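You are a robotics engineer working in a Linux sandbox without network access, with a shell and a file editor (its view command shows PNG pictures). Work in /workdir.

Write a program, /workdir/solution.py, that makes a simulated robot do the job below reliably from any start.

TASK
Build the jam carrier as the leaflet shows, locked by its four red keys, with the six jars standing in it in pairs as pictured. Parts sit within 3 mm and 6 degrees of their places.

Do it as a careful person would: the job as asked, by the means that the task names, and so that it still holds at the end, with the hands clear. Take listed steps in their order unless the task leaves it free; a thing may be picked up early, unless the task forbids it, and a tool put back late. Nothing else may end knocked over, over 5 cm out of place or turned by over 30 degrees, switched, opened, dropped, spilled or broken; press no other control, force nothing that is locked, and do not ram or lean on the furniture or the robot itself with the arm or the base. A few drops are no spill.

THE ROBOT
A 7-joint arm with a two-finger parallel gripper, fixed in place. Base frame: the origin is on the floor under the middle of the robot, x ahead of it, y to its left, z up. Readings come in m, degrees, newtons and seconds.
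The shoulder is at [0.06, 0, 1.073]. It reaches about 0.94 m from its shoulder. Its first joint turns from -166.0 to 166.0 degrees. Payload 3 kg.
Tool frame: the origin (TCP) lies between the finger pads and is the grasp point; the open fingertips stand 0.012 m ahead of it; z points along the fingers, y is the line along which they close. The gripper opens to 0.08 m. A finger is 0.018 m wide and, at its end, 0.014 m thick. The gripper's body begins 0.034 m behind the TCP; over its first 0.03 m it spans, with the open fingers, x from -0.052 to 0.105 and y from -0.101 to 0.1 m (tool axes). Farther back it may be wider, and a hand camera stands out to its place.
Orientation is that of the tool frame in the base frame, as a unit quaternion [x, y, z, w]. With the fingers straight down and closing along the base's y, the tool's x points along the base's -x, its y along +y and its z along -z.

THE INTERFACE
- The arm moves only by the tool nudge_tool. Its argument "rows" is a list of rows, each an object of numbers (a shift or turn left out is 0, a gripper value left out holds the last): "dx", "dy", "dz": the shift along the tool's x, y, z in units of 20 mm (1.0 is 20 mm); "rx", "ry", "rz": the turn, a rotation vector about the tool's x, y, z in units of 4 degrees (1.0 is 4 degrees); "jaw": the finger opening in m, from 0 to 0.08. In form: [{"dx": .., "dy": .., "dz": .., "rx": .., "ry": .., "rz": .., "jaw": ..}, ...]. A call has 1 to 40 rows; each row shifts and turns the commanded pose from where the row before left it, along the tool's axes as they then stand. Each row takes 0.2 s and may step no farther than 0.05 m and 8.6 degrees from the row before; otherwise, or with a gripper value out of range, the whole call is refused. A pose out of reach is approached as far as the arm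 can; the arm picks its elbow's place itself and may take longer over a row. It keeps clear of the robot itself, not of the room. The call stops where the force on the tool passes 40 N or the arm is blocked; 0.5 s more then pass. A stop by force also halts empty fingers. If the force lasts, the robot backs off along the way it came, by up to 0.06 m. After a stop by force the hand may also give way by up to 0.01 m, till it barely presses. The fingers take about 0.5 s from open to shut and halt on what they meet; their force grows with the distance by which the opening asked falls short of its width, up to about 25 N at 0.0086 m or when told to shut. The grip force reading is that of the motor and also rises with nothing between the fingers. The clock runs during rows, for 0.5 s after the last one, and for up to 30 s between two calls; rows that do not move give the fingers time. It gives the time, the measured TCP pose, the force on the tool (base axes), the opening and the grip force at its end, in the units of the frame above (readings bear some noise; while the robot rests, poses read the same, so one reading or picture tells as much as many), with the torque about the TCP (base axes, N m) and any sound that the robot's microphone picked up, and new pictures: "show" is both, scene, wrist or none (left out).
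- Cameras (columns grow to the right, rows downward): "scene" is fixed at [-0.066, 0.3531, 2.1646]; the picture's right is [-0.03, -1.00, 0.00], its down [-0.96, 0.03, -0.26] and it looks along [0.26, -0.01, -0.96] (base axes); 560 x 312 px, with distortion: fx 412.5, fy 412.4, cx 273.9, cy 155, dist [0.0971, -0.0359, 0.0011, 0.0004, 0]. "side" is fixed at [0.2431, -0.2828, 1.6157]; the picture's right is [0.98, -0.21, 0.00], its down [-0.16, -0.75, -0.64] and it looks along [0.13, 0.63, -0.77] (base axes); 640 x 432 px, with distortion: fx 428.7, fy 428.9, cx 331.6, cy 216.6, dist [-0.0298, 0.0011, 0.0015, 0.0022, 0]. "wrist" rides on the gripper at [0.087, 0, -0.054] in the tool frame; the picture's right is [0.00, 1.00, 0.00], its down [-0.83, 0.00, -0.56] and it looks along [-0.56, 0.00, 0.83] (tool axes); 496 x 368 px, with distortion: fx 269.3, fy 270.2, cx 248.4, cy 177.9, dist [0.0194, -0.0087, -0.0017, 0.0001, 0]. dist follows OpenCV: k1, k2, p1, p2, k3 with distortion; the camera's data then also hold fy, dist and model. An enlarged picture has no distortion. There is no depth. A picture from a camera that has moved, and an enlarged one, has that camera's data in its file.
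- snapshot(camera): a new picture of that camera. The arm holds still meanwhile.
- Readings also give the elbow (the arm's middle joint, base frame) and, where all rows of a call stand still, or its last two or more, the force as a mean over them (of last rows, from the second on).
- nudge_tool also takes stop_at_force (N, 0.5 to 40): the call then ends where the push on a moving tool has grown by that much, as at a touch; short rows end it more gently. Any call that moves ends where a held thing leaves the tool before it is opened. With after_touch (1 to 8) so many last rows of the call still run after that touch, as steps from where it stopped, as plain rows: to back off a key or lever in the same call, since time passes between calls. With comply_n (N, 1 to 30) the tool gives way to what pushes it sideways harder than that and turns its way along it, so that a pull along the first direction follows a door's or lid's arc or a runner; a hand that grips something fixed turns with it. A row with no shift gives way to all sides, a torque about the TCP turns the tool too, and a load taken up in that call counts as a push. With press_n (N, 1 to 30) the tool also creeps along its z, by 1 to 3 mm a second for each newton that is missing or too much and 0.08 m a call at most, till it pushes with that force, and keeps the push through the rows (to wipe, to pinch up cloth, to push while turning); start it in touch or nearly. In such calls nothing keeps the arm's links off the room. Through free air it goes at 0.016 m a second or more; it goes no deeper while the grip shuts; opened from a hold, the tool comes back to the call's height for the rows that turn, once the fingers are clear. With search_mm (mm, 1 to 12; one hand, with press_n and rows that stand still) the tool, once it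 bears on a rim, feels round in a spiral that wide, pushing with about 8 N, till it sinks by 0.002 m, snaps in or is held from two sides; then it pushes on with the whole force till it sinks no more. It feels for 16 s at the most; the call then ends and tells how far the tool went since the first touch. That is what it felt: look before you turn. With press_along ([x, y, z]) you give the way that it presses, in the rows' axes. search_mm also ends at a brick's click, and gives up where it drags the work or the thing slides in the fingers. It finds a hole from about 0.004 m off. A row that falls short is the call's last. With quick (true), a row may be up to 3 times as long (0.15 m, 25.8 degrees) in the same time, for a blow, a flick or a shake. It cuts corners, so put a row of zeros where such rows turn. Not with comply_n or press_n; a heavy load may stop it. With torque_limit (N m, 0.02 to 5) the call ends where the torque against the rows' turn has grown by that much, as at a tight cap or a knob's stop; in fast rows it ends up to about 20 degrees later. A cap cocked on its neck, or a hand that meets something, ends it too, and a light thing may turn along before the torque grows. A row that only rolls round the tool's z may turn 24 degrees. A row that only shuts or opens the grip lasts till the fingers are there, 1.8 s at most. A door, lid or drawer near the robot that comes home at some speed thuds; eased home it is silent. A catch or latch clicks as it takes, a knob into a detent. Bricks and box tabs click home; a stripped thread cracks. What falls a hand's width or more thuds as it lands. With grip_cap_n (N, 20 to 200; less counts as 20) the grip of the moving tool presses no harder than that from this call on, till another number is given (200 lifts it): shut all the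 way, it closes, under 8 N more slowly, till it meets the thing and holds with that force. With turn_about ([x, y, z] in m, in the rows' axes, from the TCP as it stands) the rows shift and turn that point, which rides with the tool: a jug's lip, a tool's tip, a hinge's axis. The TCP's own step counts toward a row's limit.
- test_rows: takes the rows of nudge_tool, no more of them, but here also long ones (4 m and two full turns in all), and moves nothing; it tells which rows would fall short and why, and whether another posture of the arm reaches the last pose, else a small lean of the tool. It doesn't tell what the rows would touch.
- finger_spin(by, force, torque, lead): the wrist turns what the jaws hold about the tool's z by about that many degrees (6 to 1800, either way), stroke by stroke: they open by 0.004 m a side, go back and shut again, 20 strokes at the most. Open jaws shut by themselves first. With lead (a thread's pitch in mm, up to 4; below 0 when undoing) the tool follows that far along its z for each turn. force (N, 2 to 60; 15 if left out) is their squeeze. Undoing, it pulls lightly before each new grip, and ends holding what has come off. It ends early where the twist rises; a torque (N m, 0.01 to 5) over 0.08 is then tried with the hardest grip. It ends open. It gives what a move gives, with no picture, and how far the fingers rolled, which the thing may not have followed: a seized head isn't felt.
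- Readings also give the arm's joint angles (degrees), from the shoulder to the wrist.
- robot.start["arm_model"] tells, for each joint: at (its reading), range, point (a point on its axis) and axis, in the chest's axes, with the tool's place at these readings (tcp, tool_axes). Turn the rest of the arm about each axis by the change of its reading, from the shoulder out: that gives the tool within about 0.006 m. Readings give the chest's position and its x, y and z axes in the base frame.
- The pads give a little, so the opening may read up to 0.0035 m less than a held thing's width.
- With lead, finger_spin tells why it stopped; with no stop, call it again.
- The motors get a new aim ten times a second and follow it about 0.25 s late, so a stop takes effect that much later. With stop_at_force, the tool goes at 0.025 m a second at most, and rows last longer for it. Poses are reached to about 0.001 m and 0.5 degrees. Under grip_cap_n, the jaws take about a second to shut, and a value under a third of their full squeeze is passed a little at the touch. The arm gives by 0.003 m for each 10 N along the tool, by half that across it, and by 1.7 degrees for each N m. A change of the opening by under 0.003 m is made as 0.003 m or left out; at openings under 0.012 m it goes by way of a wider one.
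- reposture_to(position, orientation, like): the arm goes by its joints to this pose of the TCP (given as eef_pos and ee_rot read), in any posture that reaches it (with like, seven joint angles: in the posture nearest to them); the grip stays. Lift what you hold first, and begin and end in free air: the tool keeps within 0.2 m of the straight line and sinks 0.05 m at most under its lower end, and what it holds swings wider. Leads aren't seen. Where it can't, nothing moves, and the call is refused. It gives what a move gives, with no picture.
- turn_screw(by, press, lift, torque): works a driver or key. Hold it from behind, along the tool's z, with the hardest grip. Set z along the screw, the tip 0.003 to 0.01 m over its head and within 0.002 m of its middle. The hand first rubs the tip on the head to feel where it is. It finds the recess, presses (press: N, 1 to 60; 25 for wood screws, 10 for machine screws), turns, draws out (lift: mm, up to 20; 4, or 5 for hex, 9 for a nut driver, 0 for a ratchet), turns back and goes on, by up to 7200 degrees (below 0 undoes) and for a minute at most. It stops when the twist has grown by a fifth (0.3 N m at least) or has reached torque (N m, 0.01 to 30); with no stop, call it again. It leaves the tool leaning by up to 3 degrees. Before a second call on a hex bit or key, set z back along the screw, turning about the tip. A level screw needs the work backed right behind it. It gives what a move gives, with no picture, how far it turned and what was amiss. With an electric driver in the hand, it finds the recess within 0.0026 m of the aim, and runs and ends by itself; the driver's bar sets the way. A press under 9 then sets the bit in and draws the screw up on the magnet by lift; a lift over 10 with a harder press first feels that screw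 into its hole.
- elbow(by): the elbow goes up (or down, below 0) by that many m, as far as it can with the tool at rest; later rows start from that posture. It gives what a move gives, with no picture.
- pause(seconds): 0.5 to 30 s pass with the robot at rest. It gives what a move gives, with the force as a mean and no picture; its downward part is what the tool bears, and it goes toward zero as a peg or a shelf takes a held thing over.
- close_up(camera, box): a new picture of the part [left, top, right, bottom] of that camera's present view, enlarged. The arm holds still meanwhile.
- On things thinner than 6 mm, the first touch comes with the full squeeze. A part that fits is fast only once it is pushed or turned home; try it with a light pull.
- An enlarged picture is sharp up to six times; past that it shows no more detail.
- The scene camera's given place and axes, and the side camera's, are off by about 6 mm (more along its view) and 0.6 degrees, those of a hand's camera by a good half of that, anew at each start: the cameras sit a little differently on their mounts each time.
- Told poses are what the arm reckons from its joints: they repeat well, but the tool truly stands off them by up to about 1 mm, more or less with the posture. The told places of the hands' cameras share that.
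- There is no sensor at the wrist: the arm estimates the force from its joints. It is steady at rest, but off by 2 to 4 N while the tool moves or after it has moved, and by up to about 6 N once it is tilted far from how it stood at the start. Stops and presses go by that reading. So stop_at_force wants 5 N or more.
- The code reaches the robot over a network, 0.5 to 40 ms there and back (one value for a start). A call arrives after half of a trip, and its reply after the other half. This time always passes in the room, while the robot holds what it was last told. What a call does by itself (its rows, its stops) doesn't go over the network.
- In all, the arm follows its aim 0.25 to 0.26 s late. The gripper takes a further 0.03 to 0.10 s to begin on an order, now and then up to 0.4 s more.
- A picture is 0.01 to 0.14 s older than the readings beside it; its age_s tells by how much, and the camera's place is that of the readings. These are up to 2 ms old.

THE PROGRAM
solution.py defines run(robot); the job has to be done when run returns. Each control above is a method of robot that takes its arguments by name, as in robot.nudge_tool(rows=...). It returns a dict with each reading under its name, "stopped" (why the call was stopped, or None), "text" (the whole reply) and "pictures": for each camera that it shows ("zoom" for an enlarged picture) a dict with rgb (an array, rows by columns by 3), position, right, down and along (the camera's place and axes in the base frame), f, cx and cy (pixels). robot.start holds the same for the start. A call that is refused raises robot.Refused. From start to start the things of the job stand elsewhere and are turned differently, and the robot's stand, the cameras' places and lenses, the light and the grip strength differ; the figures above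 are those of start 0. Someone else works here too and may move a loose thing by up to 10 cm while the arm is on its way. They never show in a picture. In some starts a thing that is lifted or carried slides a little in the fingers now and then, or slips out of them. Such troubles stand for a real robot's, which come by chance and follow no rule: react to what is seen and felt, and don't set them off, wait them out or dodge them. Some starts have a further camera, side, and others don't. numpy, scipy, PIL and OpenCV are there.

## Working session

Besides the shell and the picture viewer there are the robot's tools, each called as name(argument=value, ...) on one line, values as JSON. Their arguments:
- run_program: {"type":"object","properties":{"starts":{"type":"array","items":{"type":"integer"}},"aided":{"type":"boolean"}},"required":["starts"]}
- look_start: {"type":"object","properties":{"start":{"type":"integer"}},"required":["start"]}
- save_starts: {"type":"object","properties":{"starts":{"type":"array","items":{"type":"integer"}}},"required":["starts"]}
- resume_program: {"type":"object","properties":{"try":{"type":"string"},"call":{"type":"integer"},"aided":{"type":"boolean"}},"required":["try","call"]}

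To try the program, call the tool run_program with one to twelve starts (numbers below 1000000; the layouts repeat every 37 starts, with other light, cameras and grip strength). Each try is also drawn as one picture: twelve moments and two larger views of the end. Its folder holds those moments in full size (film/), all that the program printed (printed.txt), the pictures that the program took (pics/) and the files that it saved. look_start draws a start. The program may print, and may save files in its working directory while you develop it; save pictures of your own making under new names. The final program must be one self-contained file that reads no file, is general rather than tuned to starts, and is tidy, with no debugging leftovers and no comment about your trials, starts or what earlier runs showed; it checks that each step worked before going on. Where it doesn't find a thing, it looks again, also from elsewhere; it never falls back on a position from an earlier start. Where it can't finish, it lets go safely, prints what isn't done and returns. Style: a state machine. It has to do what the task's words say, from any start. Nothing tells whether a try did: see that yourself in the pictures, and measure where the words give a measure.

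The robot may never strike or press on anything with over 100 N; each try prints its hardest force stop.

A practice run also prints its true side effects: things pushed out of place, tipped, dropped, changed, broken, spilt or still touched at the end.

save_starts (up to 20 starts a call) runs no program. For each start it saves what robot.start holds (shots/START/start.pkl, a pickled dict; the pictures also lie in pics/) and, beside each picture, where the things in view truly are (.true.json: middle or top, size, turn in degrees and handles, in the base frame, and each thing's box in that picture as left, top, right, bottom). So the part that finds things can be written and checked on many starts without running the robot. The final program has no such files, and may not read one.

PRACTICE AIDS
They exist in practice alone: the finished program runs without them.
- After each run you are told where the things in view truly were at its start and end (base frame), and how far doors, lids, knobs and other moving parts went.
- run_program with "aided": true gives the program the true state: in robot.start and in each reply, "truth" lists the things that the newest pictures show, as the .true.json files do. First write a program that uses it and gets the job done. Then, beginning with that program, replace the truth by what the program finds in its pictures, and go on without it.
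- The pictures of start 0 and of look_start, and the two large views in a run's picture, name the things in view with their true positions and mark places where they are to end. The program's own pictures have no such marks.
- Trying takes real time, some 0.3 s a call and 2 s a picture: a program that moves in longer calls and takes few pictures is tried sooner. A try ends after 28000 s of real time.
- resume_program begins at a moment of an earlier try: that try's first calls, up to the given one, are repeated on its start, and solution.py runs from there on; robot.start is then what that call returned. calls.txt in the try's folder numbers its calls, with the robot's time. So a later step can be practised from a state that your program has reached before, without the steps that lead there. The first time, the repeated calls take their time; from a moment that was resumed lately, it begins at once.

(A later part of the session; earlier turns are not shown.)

```bash
cd /workdir; cat src/c_arm.py src/d_world.py
```

```text
# ---------------------------------------------------------------- the arm

DOWN = pose(np.diag([-1.0, 1.0, -1.0]))
CAMERA = shift(86.7, 0, -53.8) @ spin(Y, -34.2) @ spin(Z, 90)


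class Trouble(Exception):
    """A step has not gone as it should."""


class Kinematics:
    def __init__(self, start):
        model = start['arm_model']
        chest = pose(np.array(start['chest axes']).T, np.array(start['chest position']) * 1000)
        self.at, self.range = np.array(model['at']), np.array(model['range'])
        self.points = apply(chest, np.array(model['point']) * 1000)
        self.axes = unit(np.array(model['axis']) @ chest[:3, :3].T)
        self.tool = chest @ pose(Rotation.from_matrix(np.array(model['tool_axes']).T).as_matrix(), np.array(model['tcp']) * 1000)
        self.shoulder = self.points[0]

    def forward(self, q):
        """For rows of joint angles: the tool's poses, and the points and axes of the joints."""
        turns = Rotation.from_rotvec((np.radians(q - self.at)[..., None] * self.axes).reshape(-1, 3))
        links = np.tile(np.eye(4), (len(q), 7, 1, 1))
        links[..., :3, :3] = turns.as_matrix().reshape(len(q), 7, 3, 3)
        links[..., :3, 3] = self.points - (links[..., :3, :3] @ self.points[..., None])[..., 0]
        for k in range(1, 7):
            links[:, k] = links[:, k - 1] @ links[:, k]
        points = (links[..., :3, :3] @ self.points[..., None])[..., 0] + links[..., :3, 3]
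        return links[:, 6] @ self.tool, points, (links[..., :3, :3] @ self.axes[..., None])[..., 0]

    def solve(self, poses):
        """Joint angles for some tool poses, and the degrees each has to spare (below 0: out of reach).

        The elbow stays up unless a joint comes near its limit.
        """
        poses = np.array(poses)
        q, spare = self.settle(poses, self._guess(poses, 0.0))
        for swivel in (30.0, -30.0, 55.0, -55.0):
            tight = np.flatnonzero((spare < 12) & (q[:, 3] > 42))
            if len(tight):
                other, more = self.settle(poses[tight], self._guess(poses[tight], swivel))
                more -= abs(swivel) / 20
                better = more > spare[tight]
                q[tight[better]], spare[tight[better]] = other[better], more[better]
        return q, spare

    def _guess(self, poses, swivel):
        wrist = poses[:, :3, 3] - 200 * poses[:, :3, 2] - self.shoulder
        q = np.tile([0.0, 15, swivel, 110, 0, 55, 0], (len(poses), 1))
        q[:, 0] = heading(wrist.T) - swivel
        twist = self.forward(q)[0][:, :3, :3].transpose(0, 2, 1) @ poses[:, :3, :3]
        roll = np.degrees(np.arctan2(twist[:, 1, 0] - twist[:, 0, 1], twist[:, 0, 0] + twist[:, 1, 1]))
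        q[:, 6] = roll * np.sign(self.axes[6] @ self.tool[:3, 2])
        return q

    def settle(self, poses, q):
        """Like solve, but from given joint angles and keeping the elbow's swivel."""
        poses, q = np.array(poses), np.array(q, float)
        swivel, middle = q[:, 2].copy(), self.range[6].mean()
        for _ in range(24):
            tool, points, axes = self.forward(q)
            turn = Rotation.from_matrix(poses[:, :3, :3] @ tool[:, :3, :3].transpose(0, 2, 1)).as_rotvec()
            error = np.c_[(poses - tool)[:, :3, 3] / 300, turn, np.radians(swivel - q[:, 2])]
            J = np.concatenate([np.cross(axes, tool[:, None, :3, 3] - points) / 300, axes,
                                np.broadcast_to(np.eye(7)[2][:, None], (len(q), 7, 1))], 2)
            step = np.degrees(np.linalg.solve(J @ J.transpose(0, 2, 1) + 1e-3 * np.eye(7), J @ error[..., None])[..., 0])
            q += step * np.minimum(1, 25 / np.abs(step).max(1, keepdims=True).clip(1e-9))
            q[:, 3] = q[:, 3].clip(28, 179)
        q[:, 4], q[:, 6] = wrap(q[:, 4]), middle + wrap(q[:, 6] - middle)
        spare = np.minimum(q - self.range[:, 0], self.range[:, 1] - q).min(1)
        spare = np.minimum(spare, q[:, 3] - 30)
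        return q, np.where(np.abs(error[:, :6]).max(1) < 0.003, spare, -99.0)


@functools.lru_cache
def hand_blocks(gap):
    """The hand as boxes: their frames in the tool's frame, and their half sizes."""
    def block(x0, x1, y0, y1, z0, z1):
        return shift((x0 + x1) / 2, (y0 + y1) / 2, (z0 + z1) / 2), np.array([x1 - x0, y1 - y0, z1 - z0]) / 2

    blocks = [block(-21, 21, -102, 102, -50, -34), block(-30, 30, -102, 102, -102, -50),
              block(-52, -28, -19, 19, -87, -45), block(-45, 45, -45, 45, -240, -102), block(-35, 35, -95, 0, -175, -110),
              block(-12, 12, 0, 102, -118, -102), (CAMERA @ shift(0, 0, -6), np.array([14.0, 14.0, 16.0])),
              (shift(56, 0, -79) @ spin(Y, -22), np.array([38.0, 8.0, 8.0]))]
    for turn in (spin(Z, 0), spin(Z, 180)):
        for x, y0, y1, z0, z1 in ((9, 0, 14, -7, 12), (10.5, 6, 21, -16, -7), (10.5, 11, 27, -34, -16)):
            frame, half = block(-x, x, gap / 2 + y0, gap / 2 + y1, z0, z1)
            blocks.append((turn @ frame, half))
    return np.array([frame for frame, _ in blocks]), np.array([half for _, half in blocks])


def box_distance(points, half):
    d = np.abs(points) - half
    return np.linalg.norm(d.clip(0), axis=-1) + d.max(-1).clip(None, 0)


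class Obstacles:
    """The table and the things on it, to be kept clear of."""
    FAR = 30.0

    def __init__(self, bodies, table):
        self.table = table
        points = np.vstack([np.empty((0, 3))] + [apply(T, shape.cloud) for shape, T in bodies])
        self.points = points[points[:, 2] > table + 4].astype(np.float32)

    def clearance(self, tool, gap, load=None):
        """How near the hand, and a load given as shape and pose in the hand, comes to anything."""
        frames, halves = hand_blocks(round(gap))
        if load is not None:
            shape, within = load
            frames = np.vstack([frames, [within @ shift(*shape.middle)]])
            halves = np.vstack([halves, (shape.high - shape.low) / 2])
        frames = tool @ frames
        extents = (np.abs(frames[:, :3, :3]) @ halves[..., None])[..., 0]
        lows, highs = frames[:, :3, 3] - extents, frames[:, :3, 3] + extents
        least = min(self.FAR, lows[:, 2].min() - self.table)
        points = self._within(self.points, lows.min(0) - least, highs.max(0) + least) if least > 0 else []
        for frame, half, low, high in zip(frames, halves, lows, highs) if len(points) else ():
            near = self._within(points, low - max(least, 0), high + max(least, 0))
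            if len(near):
                least = min(least, box_distance(apply(inv(frame), near), half).min())
        return least

    def arm_clearance(self, joints):
        """How near the wrist and the forearm come to anything."""
        balls = np.linspace(joints[5], joints[3], 6)[:4]
        near = self._within(self.points, balls.min(0) - 100, balls.max(0) + 100)
        least = np.linalg.norm(near[::3, None] - balls, axis=2).min() if len(near) else np.inf
        return min(least, balls[:, 2].min() - self.table) - 70

    @staticmethod
    def _within(points, low, high):
        for k in (2, 0, 1):
            points = points[(points[:, k] > low[k]) & (points[:, k] < high[k])]
        return points


class Arm:
    """Moves the tool through poses and takes pictures."""

    def __init__(self, robot):
        self.robot = robot
        self.kinematics = Kinematics(robot.start)
        self.mount, self.grey = CAMERA, (0.0, 0.0)
        self._read(robot.start)
        self.aim, self.drift, self.jaw = self.tool, 0.5, self.gap

    def _read(self, reply):
        self.tool = pose(Rotation.from_quat(reply['ee_rot']).as_matrix(), np.array(reply['eef_pos']) * 1000)
        self.joints, self.gap = np.array(reply['joint angles']), reply['finger_gap'] * 1000
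        self.force, self.stopped = np.array(reply['wrist_force']), reply['stopped']
        return reply

    def _row(self, step):
        row = dict(zip(('dx', 'dy', 'dz', 'rx', 'ry', 'rz'), (six_of(step) / (20, 20, 20, 4, 4, 4)).tolist()))
        return dict(row, jaw=float(np.clip(self.jaw, 0, 80)) / 1000)

    def move(self, *poses, speed=200.0, feel=None, free=True):
        """Goes straight from pose to pose; tells whether it got to the end.

        With `feel` it stops at a push of so many newtons. `free` says that nothing should bear on the tool.
        """
        path = [self.aim]
        for goal in poses:
            start = path[-1]
            distance, angle = apart(start, goal)
            count = int(max(distance / speed, angle / min(38.0, 0.5 * speed + 3)) * 5) + 1
            path += [between(start, goal, (k + 1) / count) for k in range(count)]
        options = {} if feel is None else dict(stop_at_force=float(feel))
        for first in range(0, len(path) - 1, 40):
            part = path[first:first + 41]
            self._read(self.robot.nudge_tool(rows=[self._row(inv(a) @ b) for a, b in zip(part, part[1:])], **options))
            self.aim = part[-1]
            distance, angle = apart(self.aim, self.tool)
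            if self.stopped or distance > 12 or angle > 5:
                self.aim, self.drift = self.tool, 0.5
                return False
        if free and poses:
            trust = 1.0 if apart(self.aim, self.tool)[0] > 2.5 else self.drift ** 2 / (self.drift ** 2 + 0.3 ** 2)
            self.aim = between(self.aim, self.tool, trust)
            self.drift = 0.3 if trust == 1.0 else max(self.drift * np.sqrt(1 - trust), 0.13)
        return True

    def follow(self, ascent, sweep, descent):
        """Goes along a route. Its middle part is given by joint angles, which are kept to where the posture matters."""
        across = list(self.kinematics.forward(sweep[1:])[0])
        change = np.abs(sweep[-1] - sweep[0])
        if change[2] < 25 and np.abs(sweep[:, 4]).max() < 75:
            return self.move(*ascent, *across[-1::-2][::-1], *descent)
        stops = np.linspace(-1, len(across) - 1, int(np.max(change / (35, 35, 40, 50, 80, 70, 130))) + 2)[1:].round().astype(int)
        return self.move(*ascent) and all(self._repose(across[k], sweep[k + 1]) for k in stops) and self.move(*descent)

    def _repose(self, goal, joints):
        try:
            self._read(self.robot.reposture_to(position=(goal[:3, 3] / 1000).tolist(), like=joints.tolist(),
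                                               orientation=Rotation.from_matrix(goal[:3, :3]).as_quat().tolist()))
        except self.robot.Refused:
            return False
        self.aim, self.drift = self.tool, 0.5
        return not self.stopped

    def open(self, gap):
        self.jaw = gap
        self._read(self.robot.nudge_tool(rows=[self._row(np.eye(4))]))

    def picture(self, points=None, most=5.0):
        """A picture from the hand camera, enlarged as far as it still shows these points."""
        whole = self.robot.start['pictures']['wrist']
        size = np.array(whole['rgb'].shape[1::-1])
        data = None
        if points is not None:
            seen = apply(inv(self.tool @ self.mount), points)
            pixels = np.clip(seen[:, :2] / seen[:, 2:].clip(1) * whole['f'] + (whole['cx'], whole['cy']), 0, size)
            share = max(np.max((np.ptp(pixels, axis=0) + 16) / size), 1 / most)
            if share < 0.8:
                corner = np.clip((pixels.min(0) + pixels.max(0) - share * size) / 2, 0, size - share * size)
                window = np.r_[corner, corner + share * size].tolist()
                data = self._read(self.robot.close_up(camera='wrist', box=window))['pictures']['zoom']
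        if data is None:
            data = self._read(self.robot.snapshot(camera='wrist'))['pictures']['wrist']
        return Picture(data, self.tool, self.mount, fingers(self.tool, self.gap), self.grey)


# ---------------------------------------------------------------- the things

UPRIGHT = np.eye(4)
BOTH_WAYS = (UPRIGHT, spin(Z, 180))


def grasp(x, z, lean=0.0, back=0.0):
    """The tool's pose on a part, closing along the part's y. A positive lean lifts the camera."""
    return shift(x, 0, z) @ DOWN @ spin(Y, lean) @ shift(0, 0, -back)


class Kind:
    """A sort of thing: how it looks, how it may rest, its grasps with their costs, and the hand's span round it."""

    def __init__(self, name, shape, colour, count=1, width=0, jaw=0, grasps=(), period=180, rests=(UPRIGHT,),
                 sight=None, span=(0, 0)):
        self.name, self.shape, self.colour, self.count, self.sight = name, shape, colour, count, sight or shape
        self.width, self.jaw, self.grasps, self.period, self.rests = width, jaw, list(grasps), period, rests
        self.reach = np.array([(x, y, 0) for x in (-1, 0, 1) for y in (-1, 0, 1)]) * np.r_[span, 0]
        self.turns = [spin(Z, a) for a in range(0, 360, max(period, 10))]


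KEY_RESTS = (UPRIGHT, shift(0, 0, 8) @ spin(Y, 90), shift(0, 0, 8) @ spin(X, 90), shift(0, 0, 38) @ spin(X, 180))
KEY_GRASPS = [(cost, grasp(x, z, lean)) for cost, x, z, lean in (
    (0, -5, 34, 0), (0.3, -6, 35, -20), (0.5, -8, 38, -41), (0.5, -10, 38, -38), (1, -10.5, 38, -42), (1, 0, 41, 0),
    (1, 3, 35, 25), (1.5, 8, 37, 45), (1, -10, 33, -60), (1, -8, 30, -75), (1.5, -7, 30, -90), (2, 10, 33, 60), (2, 7, 30, 90))]
KEY_REGRIPS = [(cost + 1, spin(Z, 90) @ hold) for cost, hold in KEY_GRASPS + [(2, grasp(-9.5, 8, -118))]]

CARRIER_FLOOR = Kind('floor', FLOOR, 'wood', 1, 48, 66, [(0, grasp(x, 20)) for x in (-111, 111)])
CARRIER_END = Kind('end', END, 'wood', 2, 10, 26,
                   [(abs(lean) / 8, grasp(0, 152, lean)) for lean in (0, 10, -10, 20, -20, 30, -30, 45, -45, 60, -60)])
CARRIER_SIDE = Kind('side', SIDE, 'green', 2, 8, 22,
                    [(abs(x + 33) / 20 + abs(lean) / 8, grasp(x, 38, lean)) for x in (-33, -10, 15) for lean in (0, 15, -15)])
LONG_DIVIDER = Kind('long divider', LONG, 'wood', 1, 4, 18, [(abs(x - 22) / 4, grasp(x, 35)) for x in (20, 22, 24)])
SHORT_DIVIDER = Kind('short divider', SHORT, 'wood', 2, 4, 18,
                     [(0, grasp(x, 39, lean)) for x in (35, 38, 41) for lean in (38, 42, 46, 50)])
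HANDLE_BAR = Kind('bar', BAR, 'wood', 1, 20, 38, [(abs(lean) / 10, grasp(-20, 15, lean, lean / 10)) for lean in (0, 15, 30)],
                  span=(55, 105))
RED_KEY = Kind('key', KEY, 'red', 4, 16, 28, KEY_GRASPS, rests=KEY_RESTS, span=(50, 50))
JARS = [Kind(name + ' jar', JAR, colour, 2, 46, 60,
             [(abs(lean) / 15, grasp(0, 71, lean, abs(lean) / 20)) for lean in (0, 8, 15, -15, 22, 30, -30, 45, -45)],
             period=1, sight=LID)
        for name, colour in (('damson', 'purple'), ('quince', 'yellow'), ('tomato', 'red'))]
RACK_OF_ENDS = Kind('rack of the ends', END_RACK, 'wood')
RACK_OF_SIDES = Kind('rack of the sides', SIDE_RACK, 'wood')
KEY_BLOCK = Kind('key block', BLOCK, 'wood')
STANDING_LEAFLET = Kind('leaflet', LEAFLET, 'paper', period=360)
KINDS = [CARRIER_FLOOR, RACK_OF_SIDES, RACK_OF_ENDS, *JARS, KEY_BLOCK, HANDLE_BAR, STANDING_LEAFLET, RED_KEY]
RACKED = {RACK_OF_ENDS: [(CARRIER_END, 0, -25), (CARRIER_END, 0, 25)],
          RACK_OF_SIDES: [(CARRIER_SIDE, 0, 20), (CARRIER_SIDE, 0, 60), (LONG_DIVIDER, 0, -20),
                          (SHORT_DIVIDER, -71, -60), (SHORT_DIVIDER, 71, -60)]}


class Thing:
    """`seat` is the pose in the carrier, once the thing is built in."""

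    def __init__(self, kind, T):
        self.kind, self.shape, self.pose, self.seat = kind, kind.shape, T, None

    @property
    def middle(self):
        return apply(self.pose, self.shape.middle)

    @property
    def corners(self):
        return apply(self.pose, self.shape.corners)

    @property
    def level_frame(self):
        """A frame at the thing's middle with z up and x along the thing."""
        along = self.pose[:3, 0] if abs(self.pose[2, 0]) < 0.7 else self.pose[:3, 2]
        return shift(*self.middle) @ spin(Z, heading(along))


class World:
    """What is known of the things on the table."""

    def __init__(self, table):
        self.table, self.things = table, []
        self.floor = self.outline = None

    def of(self, kind):
        return [t for t in self.things if t.kind is kind]

    def built(self):
        return [t for t in self.things if t.seat is not None]

    def bodies(self, *but):
        return [(t.shape, t.pose) for t in self.things if t not in but]

    def known(self, *but):
        return [(t.shape, t.pose, t.kind.colour) for t in self.things if t not in but]

    def obstacles(self, *but):
        return Obstacles(self.bodies(*but), self.table)

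    def add(self, kind, T):
        thing = Thing(kind, T)
        self.things.append(thing)
        self.things += [Thing(part, T @ shift(x, y, 8)) for part, x, y in RACKED.get(kind, ())]
        if kind is CARRIER_FLOOR:
            self.floor, thing.seat = thing, UPRIGHT
        return thing

    def place_carrier(self, T):
        for thing in self.built():
            thing.pose = T @ thing.seat

    def inside(self, points):
        """How far each point is within the part of the table that is known to be there."""
        return -(points[..., :2] @ self.outline[:, :2].T + self.outline[:, 2]).max(-1)


def calibrate(pictures, floor):
    """The hand camera's true mount and the floor's pose, from the floor's edges and those of the finger pads."""
    still = copy.copy(pictures[0])
    still.rgb, still.maps = np.median([p.rgb for p in pictures], 0), {}
    still.tool, still.camera, still.in_front = np.eye(4), CAMERA, []
    sightings = []
    for picture in pictures + [still]:
        shape, guess, slack = (PADS, UPRIGHT, (4, 4, 4, 0.3, 0.3, 0.3)) if picture is still else (FLOOR, floor, (5, 5, 6, 1, 1, 1))
        fit = Fit(shape, guess, [picture], slack)
        if fit.support > 0.4 and fit.seen > 20:
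            edges = Edges(picture, shape, fit.pose, spacing=2.0 if picture is still else 4.0).read()
            found, merit = edges.match(np.zeros(edges.count), 0.5)
            sightings.append((edges, found, np.sqrt(merit * (3 if picture is still else 1))))
    slack = np.array([4, 4, 6, 0.4, 0.4, 0.4, 20, 20, 20, 0.01, 0.01, 10])

    def misses(x):
        out = [x / slack]
        for edges, found, weight in sightings:
            edges.picture.camera = edges.picture.tool @ CAMERA @ motion(x[:6])
            out.append(weight * (edges.predicted(UPRIGHT if edges.picture is still else floor @ motion(x[6:])) - found))
        return np.concatenate(out)

    best = np.zeros(12)
    for _ in range(4):
        miss, J = slopes(lambda d: misses(best + d), 12)
        best = best - np.linalg.lstsq(J, miss, rcond=None)[0]
    return CAMERA @ motion(best[:6]), floor @ motion(best[6:])


def table_grey(pictures):
    """The colour cast of the camera, from the grey table that fills most of its view."""
    chroma = np.vstack([p.chroma()[::4, ::4].reshape(-1, 2) + p.grey for p in pictures])
    grey = np.zeros(2)
    for reach in (0.2, 0.1, 0.06):
        grey = np.median(chroma[np.linalg.norm(chroma - grey, axis=1) < reach], 0)
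    return tuple(grey)


def recognise(kind, pictures, known, middle, radius):
    """The likeliest pose of a thing of that kind on a patch of the table, or None."""
    def search(shape, colour, where=middle, reach=radius, least=0.45):
        period = kind.period if len(kind.rests) == 1 else 360
        fits = Search(pictures, colour, known, where, reach).best(shape, kind.rests, period, 2)
        return fits[0].pose if fits and fits[0].merit > least and fits[0].support > least / 2 else None

    if kind is RACK_OF_ENDS:
        return search(RACKED_ENDS, 'wood')
    if kind is RACK_OF_SIDES:
        plate = search(RACK_PLATE, 'brown', least=0.1)
        sides = None if plate is None else search(RACKED_SIDES, 'green', plate[:3, 3], 120, 0.3)
        return None if sides is None else min(sides, sides @ shift(0, 80) @ spin(Z, 180), key=lambda T: apart(T, plate)[0])
    return search(kind.shape, kind.colour, least=0.2 if kind in JARS else 0.45)
```

```bash
cd /workdir; cat src/e_plan.py
```

```text
# ---------------------------------------------------------------- planning

HOVER = 100.0
MOVABLE = {RED_KEY: 2.0, HANDLE_BAR: 4.0, **{jar: 2.0 for jar in JARS}}
# The room that building needs, in the carrier's frame: half length, half width and the height that may stand there.
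ROOM = ((160, 90, 0), (255, 25, 0), (195, 115, 48), (130, 175, 85))
LATE_ROOM = ((140, 90, 0), (130, 175, 85))
FLOOR_ROOM = ((131, 28, 0), (94, 72, 0))
CARRIER_ROOM = ((125, 84, 0),)
KEY_TOOL, DIVIDER_TOOL = grasp(-116.5, 46, -41), spin(Z, 90) @ grasp(35, 71, 48)


class Step:
    """A part to be built in. Each goal is a seat in the carrier and the pose at which the part is lowered."""

    def __init__(self, kind, method, seats, away=0.0, proud=0.0, turns=None, room=LATE_ROOM):
        self.kind, self.method, self.room, self.thing = kind, method, room, None
        self.goals = [(end @ seat @ turn, end @ shift(-away, 0, proud) @ seat @ turn)
                      for end, seat in seats for turn in turns or kind.turns]


def leaflet_steps():
    def pair(kind, method, seat, **options):
        return [Step(kind, method, [(end, seat)], **options) for end in BOTH_WAYS]

    return (pair(CARRIER_END, 'slide_on', shift(-95) @ spin(Z, 90), away=47, room=ROOM)
            + pair(RED_KEY, 'drop_key', shift(-108.5, 0, 4), proud=4, room=ROOM)
            + pair(CARRIER_SIDE, 'hang_side', shift(0, 64, 24))
            + [Step(LONG_DIVIDER, 'set_divider', [(UPRIGHT, shift(0, 0, 18))])]
            + pair(SHORT_DIVIDER, 'cross_divider', shift(30.4, 0, 24) @ spin(Z, 90), proud=8)
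            + [Step(JARS[k], 'stand_jar', [(UPRIGHT, shift(61 * (k - 1), y, 24))]) for k in (1, 0, 2) for y in (-32, 32)]
            + [Step(HANDLE_BAR, 'thread_bar', [(end, shift(0, 0, 128)) for end in BOTH_WAYS], away=245, turns=[UPRIGHT])]
            + pair(RED_KEY, 'drop_key', shift(-108.5, 0, 124), proud=4))


class Move:
    """A thing, the grasp on it and where it is lowered: in the carrier for a step, else on the table."""

    def __init__(self, thing, turn, hold, entry, method, step=None, seat=None):
        self.thing, self.turn, self.hold = thing, turn, hold
        self.entry, self.method, self.step, self.seat = entry, method, step, seat


def intrusion(points, T, room):
    """How deep each point reaches into the room of a carrier standing at T."""
    x, y, z = np.moveaxis(np.abs(apply(inv(T), points)), -1, 0)
    return np.max([np.where(z >= height, np.minimum(length - x, width - y), -99) for length, width, height in room], 0)


class Planner:
    def __init__(self, world, kinematics):
        self.world, self.kinematics = world, kinematics
        self.lean_strains = {}
        self.site, self.room, self.lane = None, ROOM, []

    def costs(self, tools, gap, obstacles, rises=(0, 15, 40, 70, HOVER), least=0.8):
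        """For each pose of the tool, what it costs to come down to it; infinite where it can't."""
        q, spare = self.kinematics.solve(tools)
        above, spare_above = self.kinematics.solve([shifted(T, rises[-1] * Z) for T in tools])
        spare = np.where(np.abs(above - q)[:, 4:].max(1) < 50, np.minimum(spare, spare_above), -1)
        joints = self.kinematics.forward(q)[1]
        costs = np.full(len(tools), np.inf)
        for k in np.flatnonzero(spare > 2):
            room = obstacles.arm_clearance(joints[k])
            for rise in rises:
                if room > least:
                    room = min(room, obstacles.clearance(shifted(tools[k], rise * Z), gap))
            if room > least:
                costs[k] = max(8 - room, 0) ** 2 / 8 + max(14 - spare[k], 0) ** 2 / 40
        return costs

    def narrow(self, holds, poses, gap, obstacles):
        """Keeps the holds (cost, grasp, ...) that work on a part at one of the poses, and appends its number."""
        if not holds:
            return []
        costs = self.costs([T @ hold[1] for hold in holds for T in poses], gap, obstacles).reshape(len(holds), -1)
        return sorted(((hold[0] + cost.min(), *hold[1:], cost.argmin()) for hold, cost in zip(holds, costs)
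                       if cost.min() < np.inf), key=lambda hold: hold[0])

    def picks(self, holds, kind, T, obstacles):
        return self.narrow(holds, [T @ turn for turn in kind.turns], kind.jaw, obstacles)

    def next_move(self, step, may_drag):
        """What to do next toward a step: clear the site, drag the floor there, regrip the part or build it in."""
        world = self.world
        self.site, hold = self.best_site() if may_drag else (world.floor.pose, None)
        self.room, path = step.room, [] if hold is None else self.drag_path(self.site)
        self.lane = [apply(T, FLOOR.cloud[::5]) for T in path]
        for thing in self.movable():
            points = apply(thing.pose, thing.shape.cloud)
            depths = [intrusion(points, self.site, self.room).max() - (0 if may_drag else 8)]
            if may_drag:
                depths += [intrusion(apply(thing.pose, thing.kind.reach), self.site, CARRIER_ROOM).max()]
                depths += [intrusion(points, T, FLOOR_ROOM).max() for T in path[1:]]
            if max(depths) > 0:
                move = self.aside(thing) or self.make_room(thing)
                if move or hold is not None:
                    return move
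        return self.build(step) if hold is None else Move(world.floor, UPRIGHT, hold, self.site, 'drag')

    def movable(self):
        return [t for t in self.world.things if t.kind in MOVABLE and t.seat is None]

    def build(self, step):
        world, kind = self.world, step.kind
        loose = [t for t in world.of(kind) if t.seat is None]
        arrivals = self.narrow(kind.grasps, [world.floor.pose @ entry for _, entry in step.goals], kind.width + 4,
                               world.obstacles(*loose))
        options = [(cost + np.linalg.norm(thing.middle - self.kinematics.shoulder) / 100, thing, hold, goal, turn)
                   for thing in loose
                   for cost, hold, goal, turn in self.picks(arrivals, kind, thing.pose, world.obstacles())[:1]]
        if options:
            _, thing, hold, goal, turn = min(options, key=lambda option: option[0])
            seat, entry = step.goals[goal]
            return Move(thing, kind.turns[turn], hold, entry, step.method, step, seat)
        loose.sort(key=lambda t: -t.pose[2, 2])
        for attempt, thing in itertools.product((self.aside, self.make_room), loose if arrivals else ()):
            move = attempt(thing, arrivals)
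            if move:
                return move
        return None

    def grid(self, pitch):
        """Places on the table within easy reach."""
        span = np.arange(-760, 761, pitch)
        places = np.array([(x, y, 0) for x in span for y in span if 330 < np.hypot(x, y) < 750], float)
        places += np.r_[self.kinematics.shoulder[:2], self.world.table]
        return places[self.world.inside(places) > 0]

    def spots(self, thing, rest, avoid):
        """Poses on free parts of the table, outside the room of the site, the roomiest first."""
        world = self.world
        others = np.vstack([apply(T, shape.cloud[::3]) for shape, T in world.bodies(thing)] + self.lane + list(avoid))
        tree = cKDTree(others[:, :2])
        places = self.grid(25)
        places = places[tree.query(places[:, :2])[0] > 25]
        centred = shift(*-apply(rest, thing.shape.middle)[:2]) @ rest
        outline = apply(centred, thing.shape.cloud[::9])
        ranked = []
        for yaw in range(0, 360 if thing.kind is RED_KEY else thing.kind.period, 30):
            points = apply(spin(Z, yaw), outline) + places[:, None]
            room = tree.query(points[..., :2])[0].min(1)
            reach = apply(spin(Z, yaw) @ centred, thing.kind.reach) + places[:, None]
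            depth = np.maximum(intrusion(points, self.site, self.room).max(1), intrusion(reach, self.site, CARRIER_ROOM).max(1))
            free = (room > 14) & (depth < -8) & (world.inside(points).min(1) > -10)
            cost = 0.05 * np.linalg.norm(places - thing.middle, axis=1) - np.minimum(room, 90)
            ranked += [(cost[k], shift(*places[k]) @ spin(Z, yaw) @ centred) for k in np.flatnonzero(free)]
        return [T for _, T in sorted(ranked, key=lambda spot: spot[0])][:150]

    def aside(self, thing, onward=None, avoid=(), ignoring=()):
        """A move that sets a thing on a free spot, from where one of the holds `onward` can take it.

        A key that can't be stood up in one move is laid down first.
        """
        world, kind = self.world, thing.kind
        picks = self.picks(kind.grasps + (KEY_REGRIPS if kind is RED_KEY else []), kind, thing.pose, world.obstacles(*ignoring))
        obstacles, bare, gap = world.obstacles(thing, *ignoring), Obstacles([], 0), kind.width + 10
        for rest in kind.rests[:3 if onward is None or thing.pose[2, 2] < -0.5 else 1]:
            holds = [hold for hold in picks if any(bare.clearance(rest @ turn @ hold[1], gap) > 1.5 for turn in BOTH_WAYS)]
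            for spot in self.spots(thing, rest, avoid) if holds else ():
                if rest is UPRIGHT and onward is not None and not self.picks(onward[:8], kind, spot, obstacles):
                    continue
                for _, hold, turn, end in self.narrow(holds[:8], [spot @ T for T in kind.turns], gap, obstacles)[:1]:
                    return Move(thing, kind.turns[turn], hold, spot @ kind.turns[end], 'set_down')
        return None

    def make_room(self, thing, onward=None):
        """A move that takes away something that keeps the hand from this thing."""
        near = sorted((t for t in self.movable() if t is not thing),
                      key=lambda t: np.linalg.norm(apply(t.pose, t.shape.cloud) - thing.middle, axis=1).min())[:4]
        ring = np.array([thing.middle + r * level(a) for r in (50, 100) for a in range(0, 360, 20)])
        for group in [g for size in (1, 2, 3) for g in itertools.combinations(near, size)]:
            for blocker in group if self.aside(thing, onward, ignoring=group) else ():
                move = self.aside(blocker, avoid=[ring])
                if move:
                    return move
        return None

    def best_site(self):
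        """Where to build: the floor's pose there, and the grasp that drags it there if it has to move."""
        world, floor = self.world, self.world.floor
        things = [t for t in world.things if t is not floor and t.kind is not CARRIER_END]
        clouds = [np.vstack([apply(t.pose, t.shape.rim[::14, :3]), t.corners]) for t in things]
        points, first = np.vstack(clouds), np.cumsum([0] + [len(c) for c in clouds[:-1]])
        reaches = np.vstack([apply(t.pose, t.kind.reach) for t in things])
        prices = np.array([MOVABLE.get(t.kind, 1000.0) for t in things])
        feet = np.array([(x, y, 0) for x in (-150, 150) for y in (-80, 80)])

        def price(depths):
            return np.where(depths > 0, prices, 0.3 * np.clip(1 + depths / 15, 0, 1)).sum()

        def depths_in(T):
            return np.maximum(np.maximum.reduceat(intrusion(points, T, ROOM), first),
                              intrusion(reaches, T, CARRIER_ROOM).reshape(len(things), -1).max(1))

        sites = [floor.pose] + [shift(*place) @ spin(Z, heading(floor.pose[:3, 0]) + turn)
                                for place in self.grid(20) if np.linalg.norm(place - floor.pose[:3, 3]) < 280
                                for turn in range(-130, 131, 10)]
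        sites = [T for T in sites if T is floor.pose or world.inside(apply(T, feet)).min() > -15]
        costs = np.array([price(depths_in(T)) + (0 if T is floor.pose else 1.5 + np.dot(apart(T, floor.pose), (0.005, 0.012)))
                          for T in sites])
        fixed = world.obstacles(floor, *[t for t in world.things if t.kind in MOVABLE or t.kind is CARRIER_END])
        best = (np.inf, floor.pose, None)
        for k in np.argsort(costs):
            T = sites[k]
            if costs[k] >= min(best[0], 500):
                break
            cost = costs[k] + self.lean_strain(T)
            cost += self.strain(T, fixed) if cost < best[0] else 0
            if cost >= best[0]:
                continue
            if T is floor.pose:
                best = (cost, T, None)
                continue
            path = self.drag_path(T)
            swept = np.max([intrusion(points, step, FLOOR_ROOM) for step in path[1:]], 0)
            depths = np.maximum(depths_in(T), np.maximum.reduceat(swept, first))
            cost += price(depths) - price(depths_in(T))
            obstacles = world.obstacles(floor, *[t for t, depth in zip(things, depths) if depth > 0])
            for hold in [g @ turn for _, g in CARRIER_FLOOR.grasps for turn in BOTH_WAYS] if cost < best[0] else ():
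                tools = [step @ hold for step in path]
                if np.ptp(self.kinematics.solve(tools)[0][:, 6]) < 180:
                    strain = self.costs(tools, CARRIER_FLOOR.jaw, obstacles, rises=(0, 40, HOVER), least=4).max()
                    best = min(best, (cost + strain / 4, T, hold), key=lambda site: site[0])
        return best[1:]

    def drag_path(self, site):
        """The floor's poses from where it lies to a site."""
        start = self.world.floor.pose
        way, turn = site[:3, 3] - start[:3, 3], wrap(heading(site[:3, 0]) - heading(start[:3, 0]))
        return [shifted(start, share * way) @ spin(Z, share * turn) for share in np.linspace(0, 1, 9)]

    def lean_strain(self, site):
        """What it costs the arm to lean in to the keys and dividers; it only depends on the site's reach and turn."""
        outward = (site[:3, 3] - self.kinematics.shoulder) * (1, 1, 0)
        reach, turn = 15 * round(np.linalg.norm(outward) / 15), 5 * round(wrap(heading(site[:3, 0]) - heading(outward), 180) / 5)
        if (reach, turn) not in self.lean_strains:
            T = shift(self.kinematics.shoulder[0] + reach, self.kinematics.shoulder[1], self.world.table) @ spin(Z, turn)
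            tools = [T @ end @ tool for tool in (KEY_TOOL, DIVIDER_TOOL) for end in BOTH_WAYS]
            costs = self.costs(tools, 20, Obstacles([], self.world.table - 10), (0, HOVER))
            flips = np.abs(self.kinematics.solve(tools)[0][:, [2, 4]]) @ (0.02, 0.01)
            self.lean_strains[reach, turn] = (costs + flips)[:2].sum() + (costs + flips)[2:].min()
        return self.lean_strains[reach, turn]

    def strain(self, site, obstacles):
        """What the poses cost that leave the arm the least choice."""
        keys = [site @ end @ KEY_TOOL for end in BOTH_WAYS]
        sides = [site @ end @ shift(0, 64, 24) @ turn @ grasp(-33, 38) for end in BOTH_WAYS for turn in BOTH_WAYS]
        ends = [site @ end @ shift(-142, 0, 0) @ spin(Z, a) @ grasp(0, 152) for end in BOTH_WAYS for a in (90, -90)]
        bars = [site @ end @ shift(x, 0, 128) @ grasp(-20, 15) for end in BOTH_WAYS for x in (-245, 90)]
        costs = self.costs(keys + sides + ends + bars, 20, obstacles)
        for k in (10, 12):
            if obstacles.clearance(bars[k - 10], 20, (BAR, inv(grasp(-20, 15)))) < 15:
                costs[k] = np.inf
        return 0.2 * costs[:2].sum() + costs[2:10].reshape(4, 2).min(1).sum() + costs[10:].reshape(2, 2).max(1).min()

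    def view(self, target, distance, azimuths, elevations, obstacles, gap, shown=None):
        """The first of these views on a place that the arm can take; `shown` tells whether an eye would see it."""
        tools = [shift(*target) @ spin(Z, azimuth) @ DOWN @ spin(Y, elevation - 55.8) @ shift(*-apply(CAMERA, distance * Z))
                 for azimuth in azimuths for elevation in elevations]
        for tool, cost in zip(tools, self.costs(tools, gap, obstacles, rises=(0,), least=15)):
            if cost < 1 and (shown is None or shown((tool @ CAMERA)[:3, 3])):
                return tool
        return None

    def route(self, start, joints, goal, gap, obstacles, load=None):
        """A way from start to goal that is clear of everything and as low as may be, or None.

        It has poses that lead up, joint angles that lead across, and poses that lead down.
        """
        def room(T):
            return obstacles.clearance(T, gap, load)

        kinematics = self.kinematics
        arrival = kinematics.solve([goal])[0][0]
        for rise in (None, 0, 40, 90, 150, 220, 300):
            height = max(start[2, 3], goal[2, 3]) + (rise or 0)
            (up, first), (over, last) = [self.lifted(T, q, T[2, 3] if rise is None else height)
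                                         for T, q in ((start, joints), (goal, arrival))]
            ascent, sweep, descent = self.line(start, up), self.sweep(first, last), self.line(over, goal)
            across, arms = kinematics.forward(sweep[1:])[:2]
            if all(room(T) > min(room(end) - 1.5, 20) for end, leg in ((start, ascent), (goal, descent)) for T in leg) \
                    and all(room(T) > 22 and obstacles.arm_clearance(arm) > 5 for T, arm in zip(across, arms)):
                return ascent[-1::-2][::-1], sweep, descent[-1::-2][::-1]
        return None

    def lifted(self, T, joints, height):
        """The pose raised to a height and drawn in as far as the arm's reach asks, with its joint angles."""
        inward = unit((self.kinematics.shoulder - T[:3, 3]) * (1, 1, 0))
        tools = [shifted(T, (height - T[2, 3]) * Z + drawn * inward) for drawn in range(0, 300, 20)]
        q, spare = self.kinematics.settle(tools, [joints] * len(tools))
        best = np.argmax(spare > min(spare.max(), 0) - 4)
        return tools[best], q[best]

    @staticmethod
    def line(start, goal):
        count = int(np.ceil(apart(start, goal)[0] / 19 - 0.001))
        return [between(start, goal, (k + 1) / count) for k in range(count)]

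    def sweep(self, first, last):
        """Even steps of the joints, each a small one for the tool."""
        dense = self.kinematics.forward(np.linspace(first, last, 60))[0]
        steps = np.array([apart(a, b) for a, b in zip(dense, dense[1:])])
        return np.linspace(first, last, int(np.max(steps / (19, 3.7)) * len(steps)) + 2)
```

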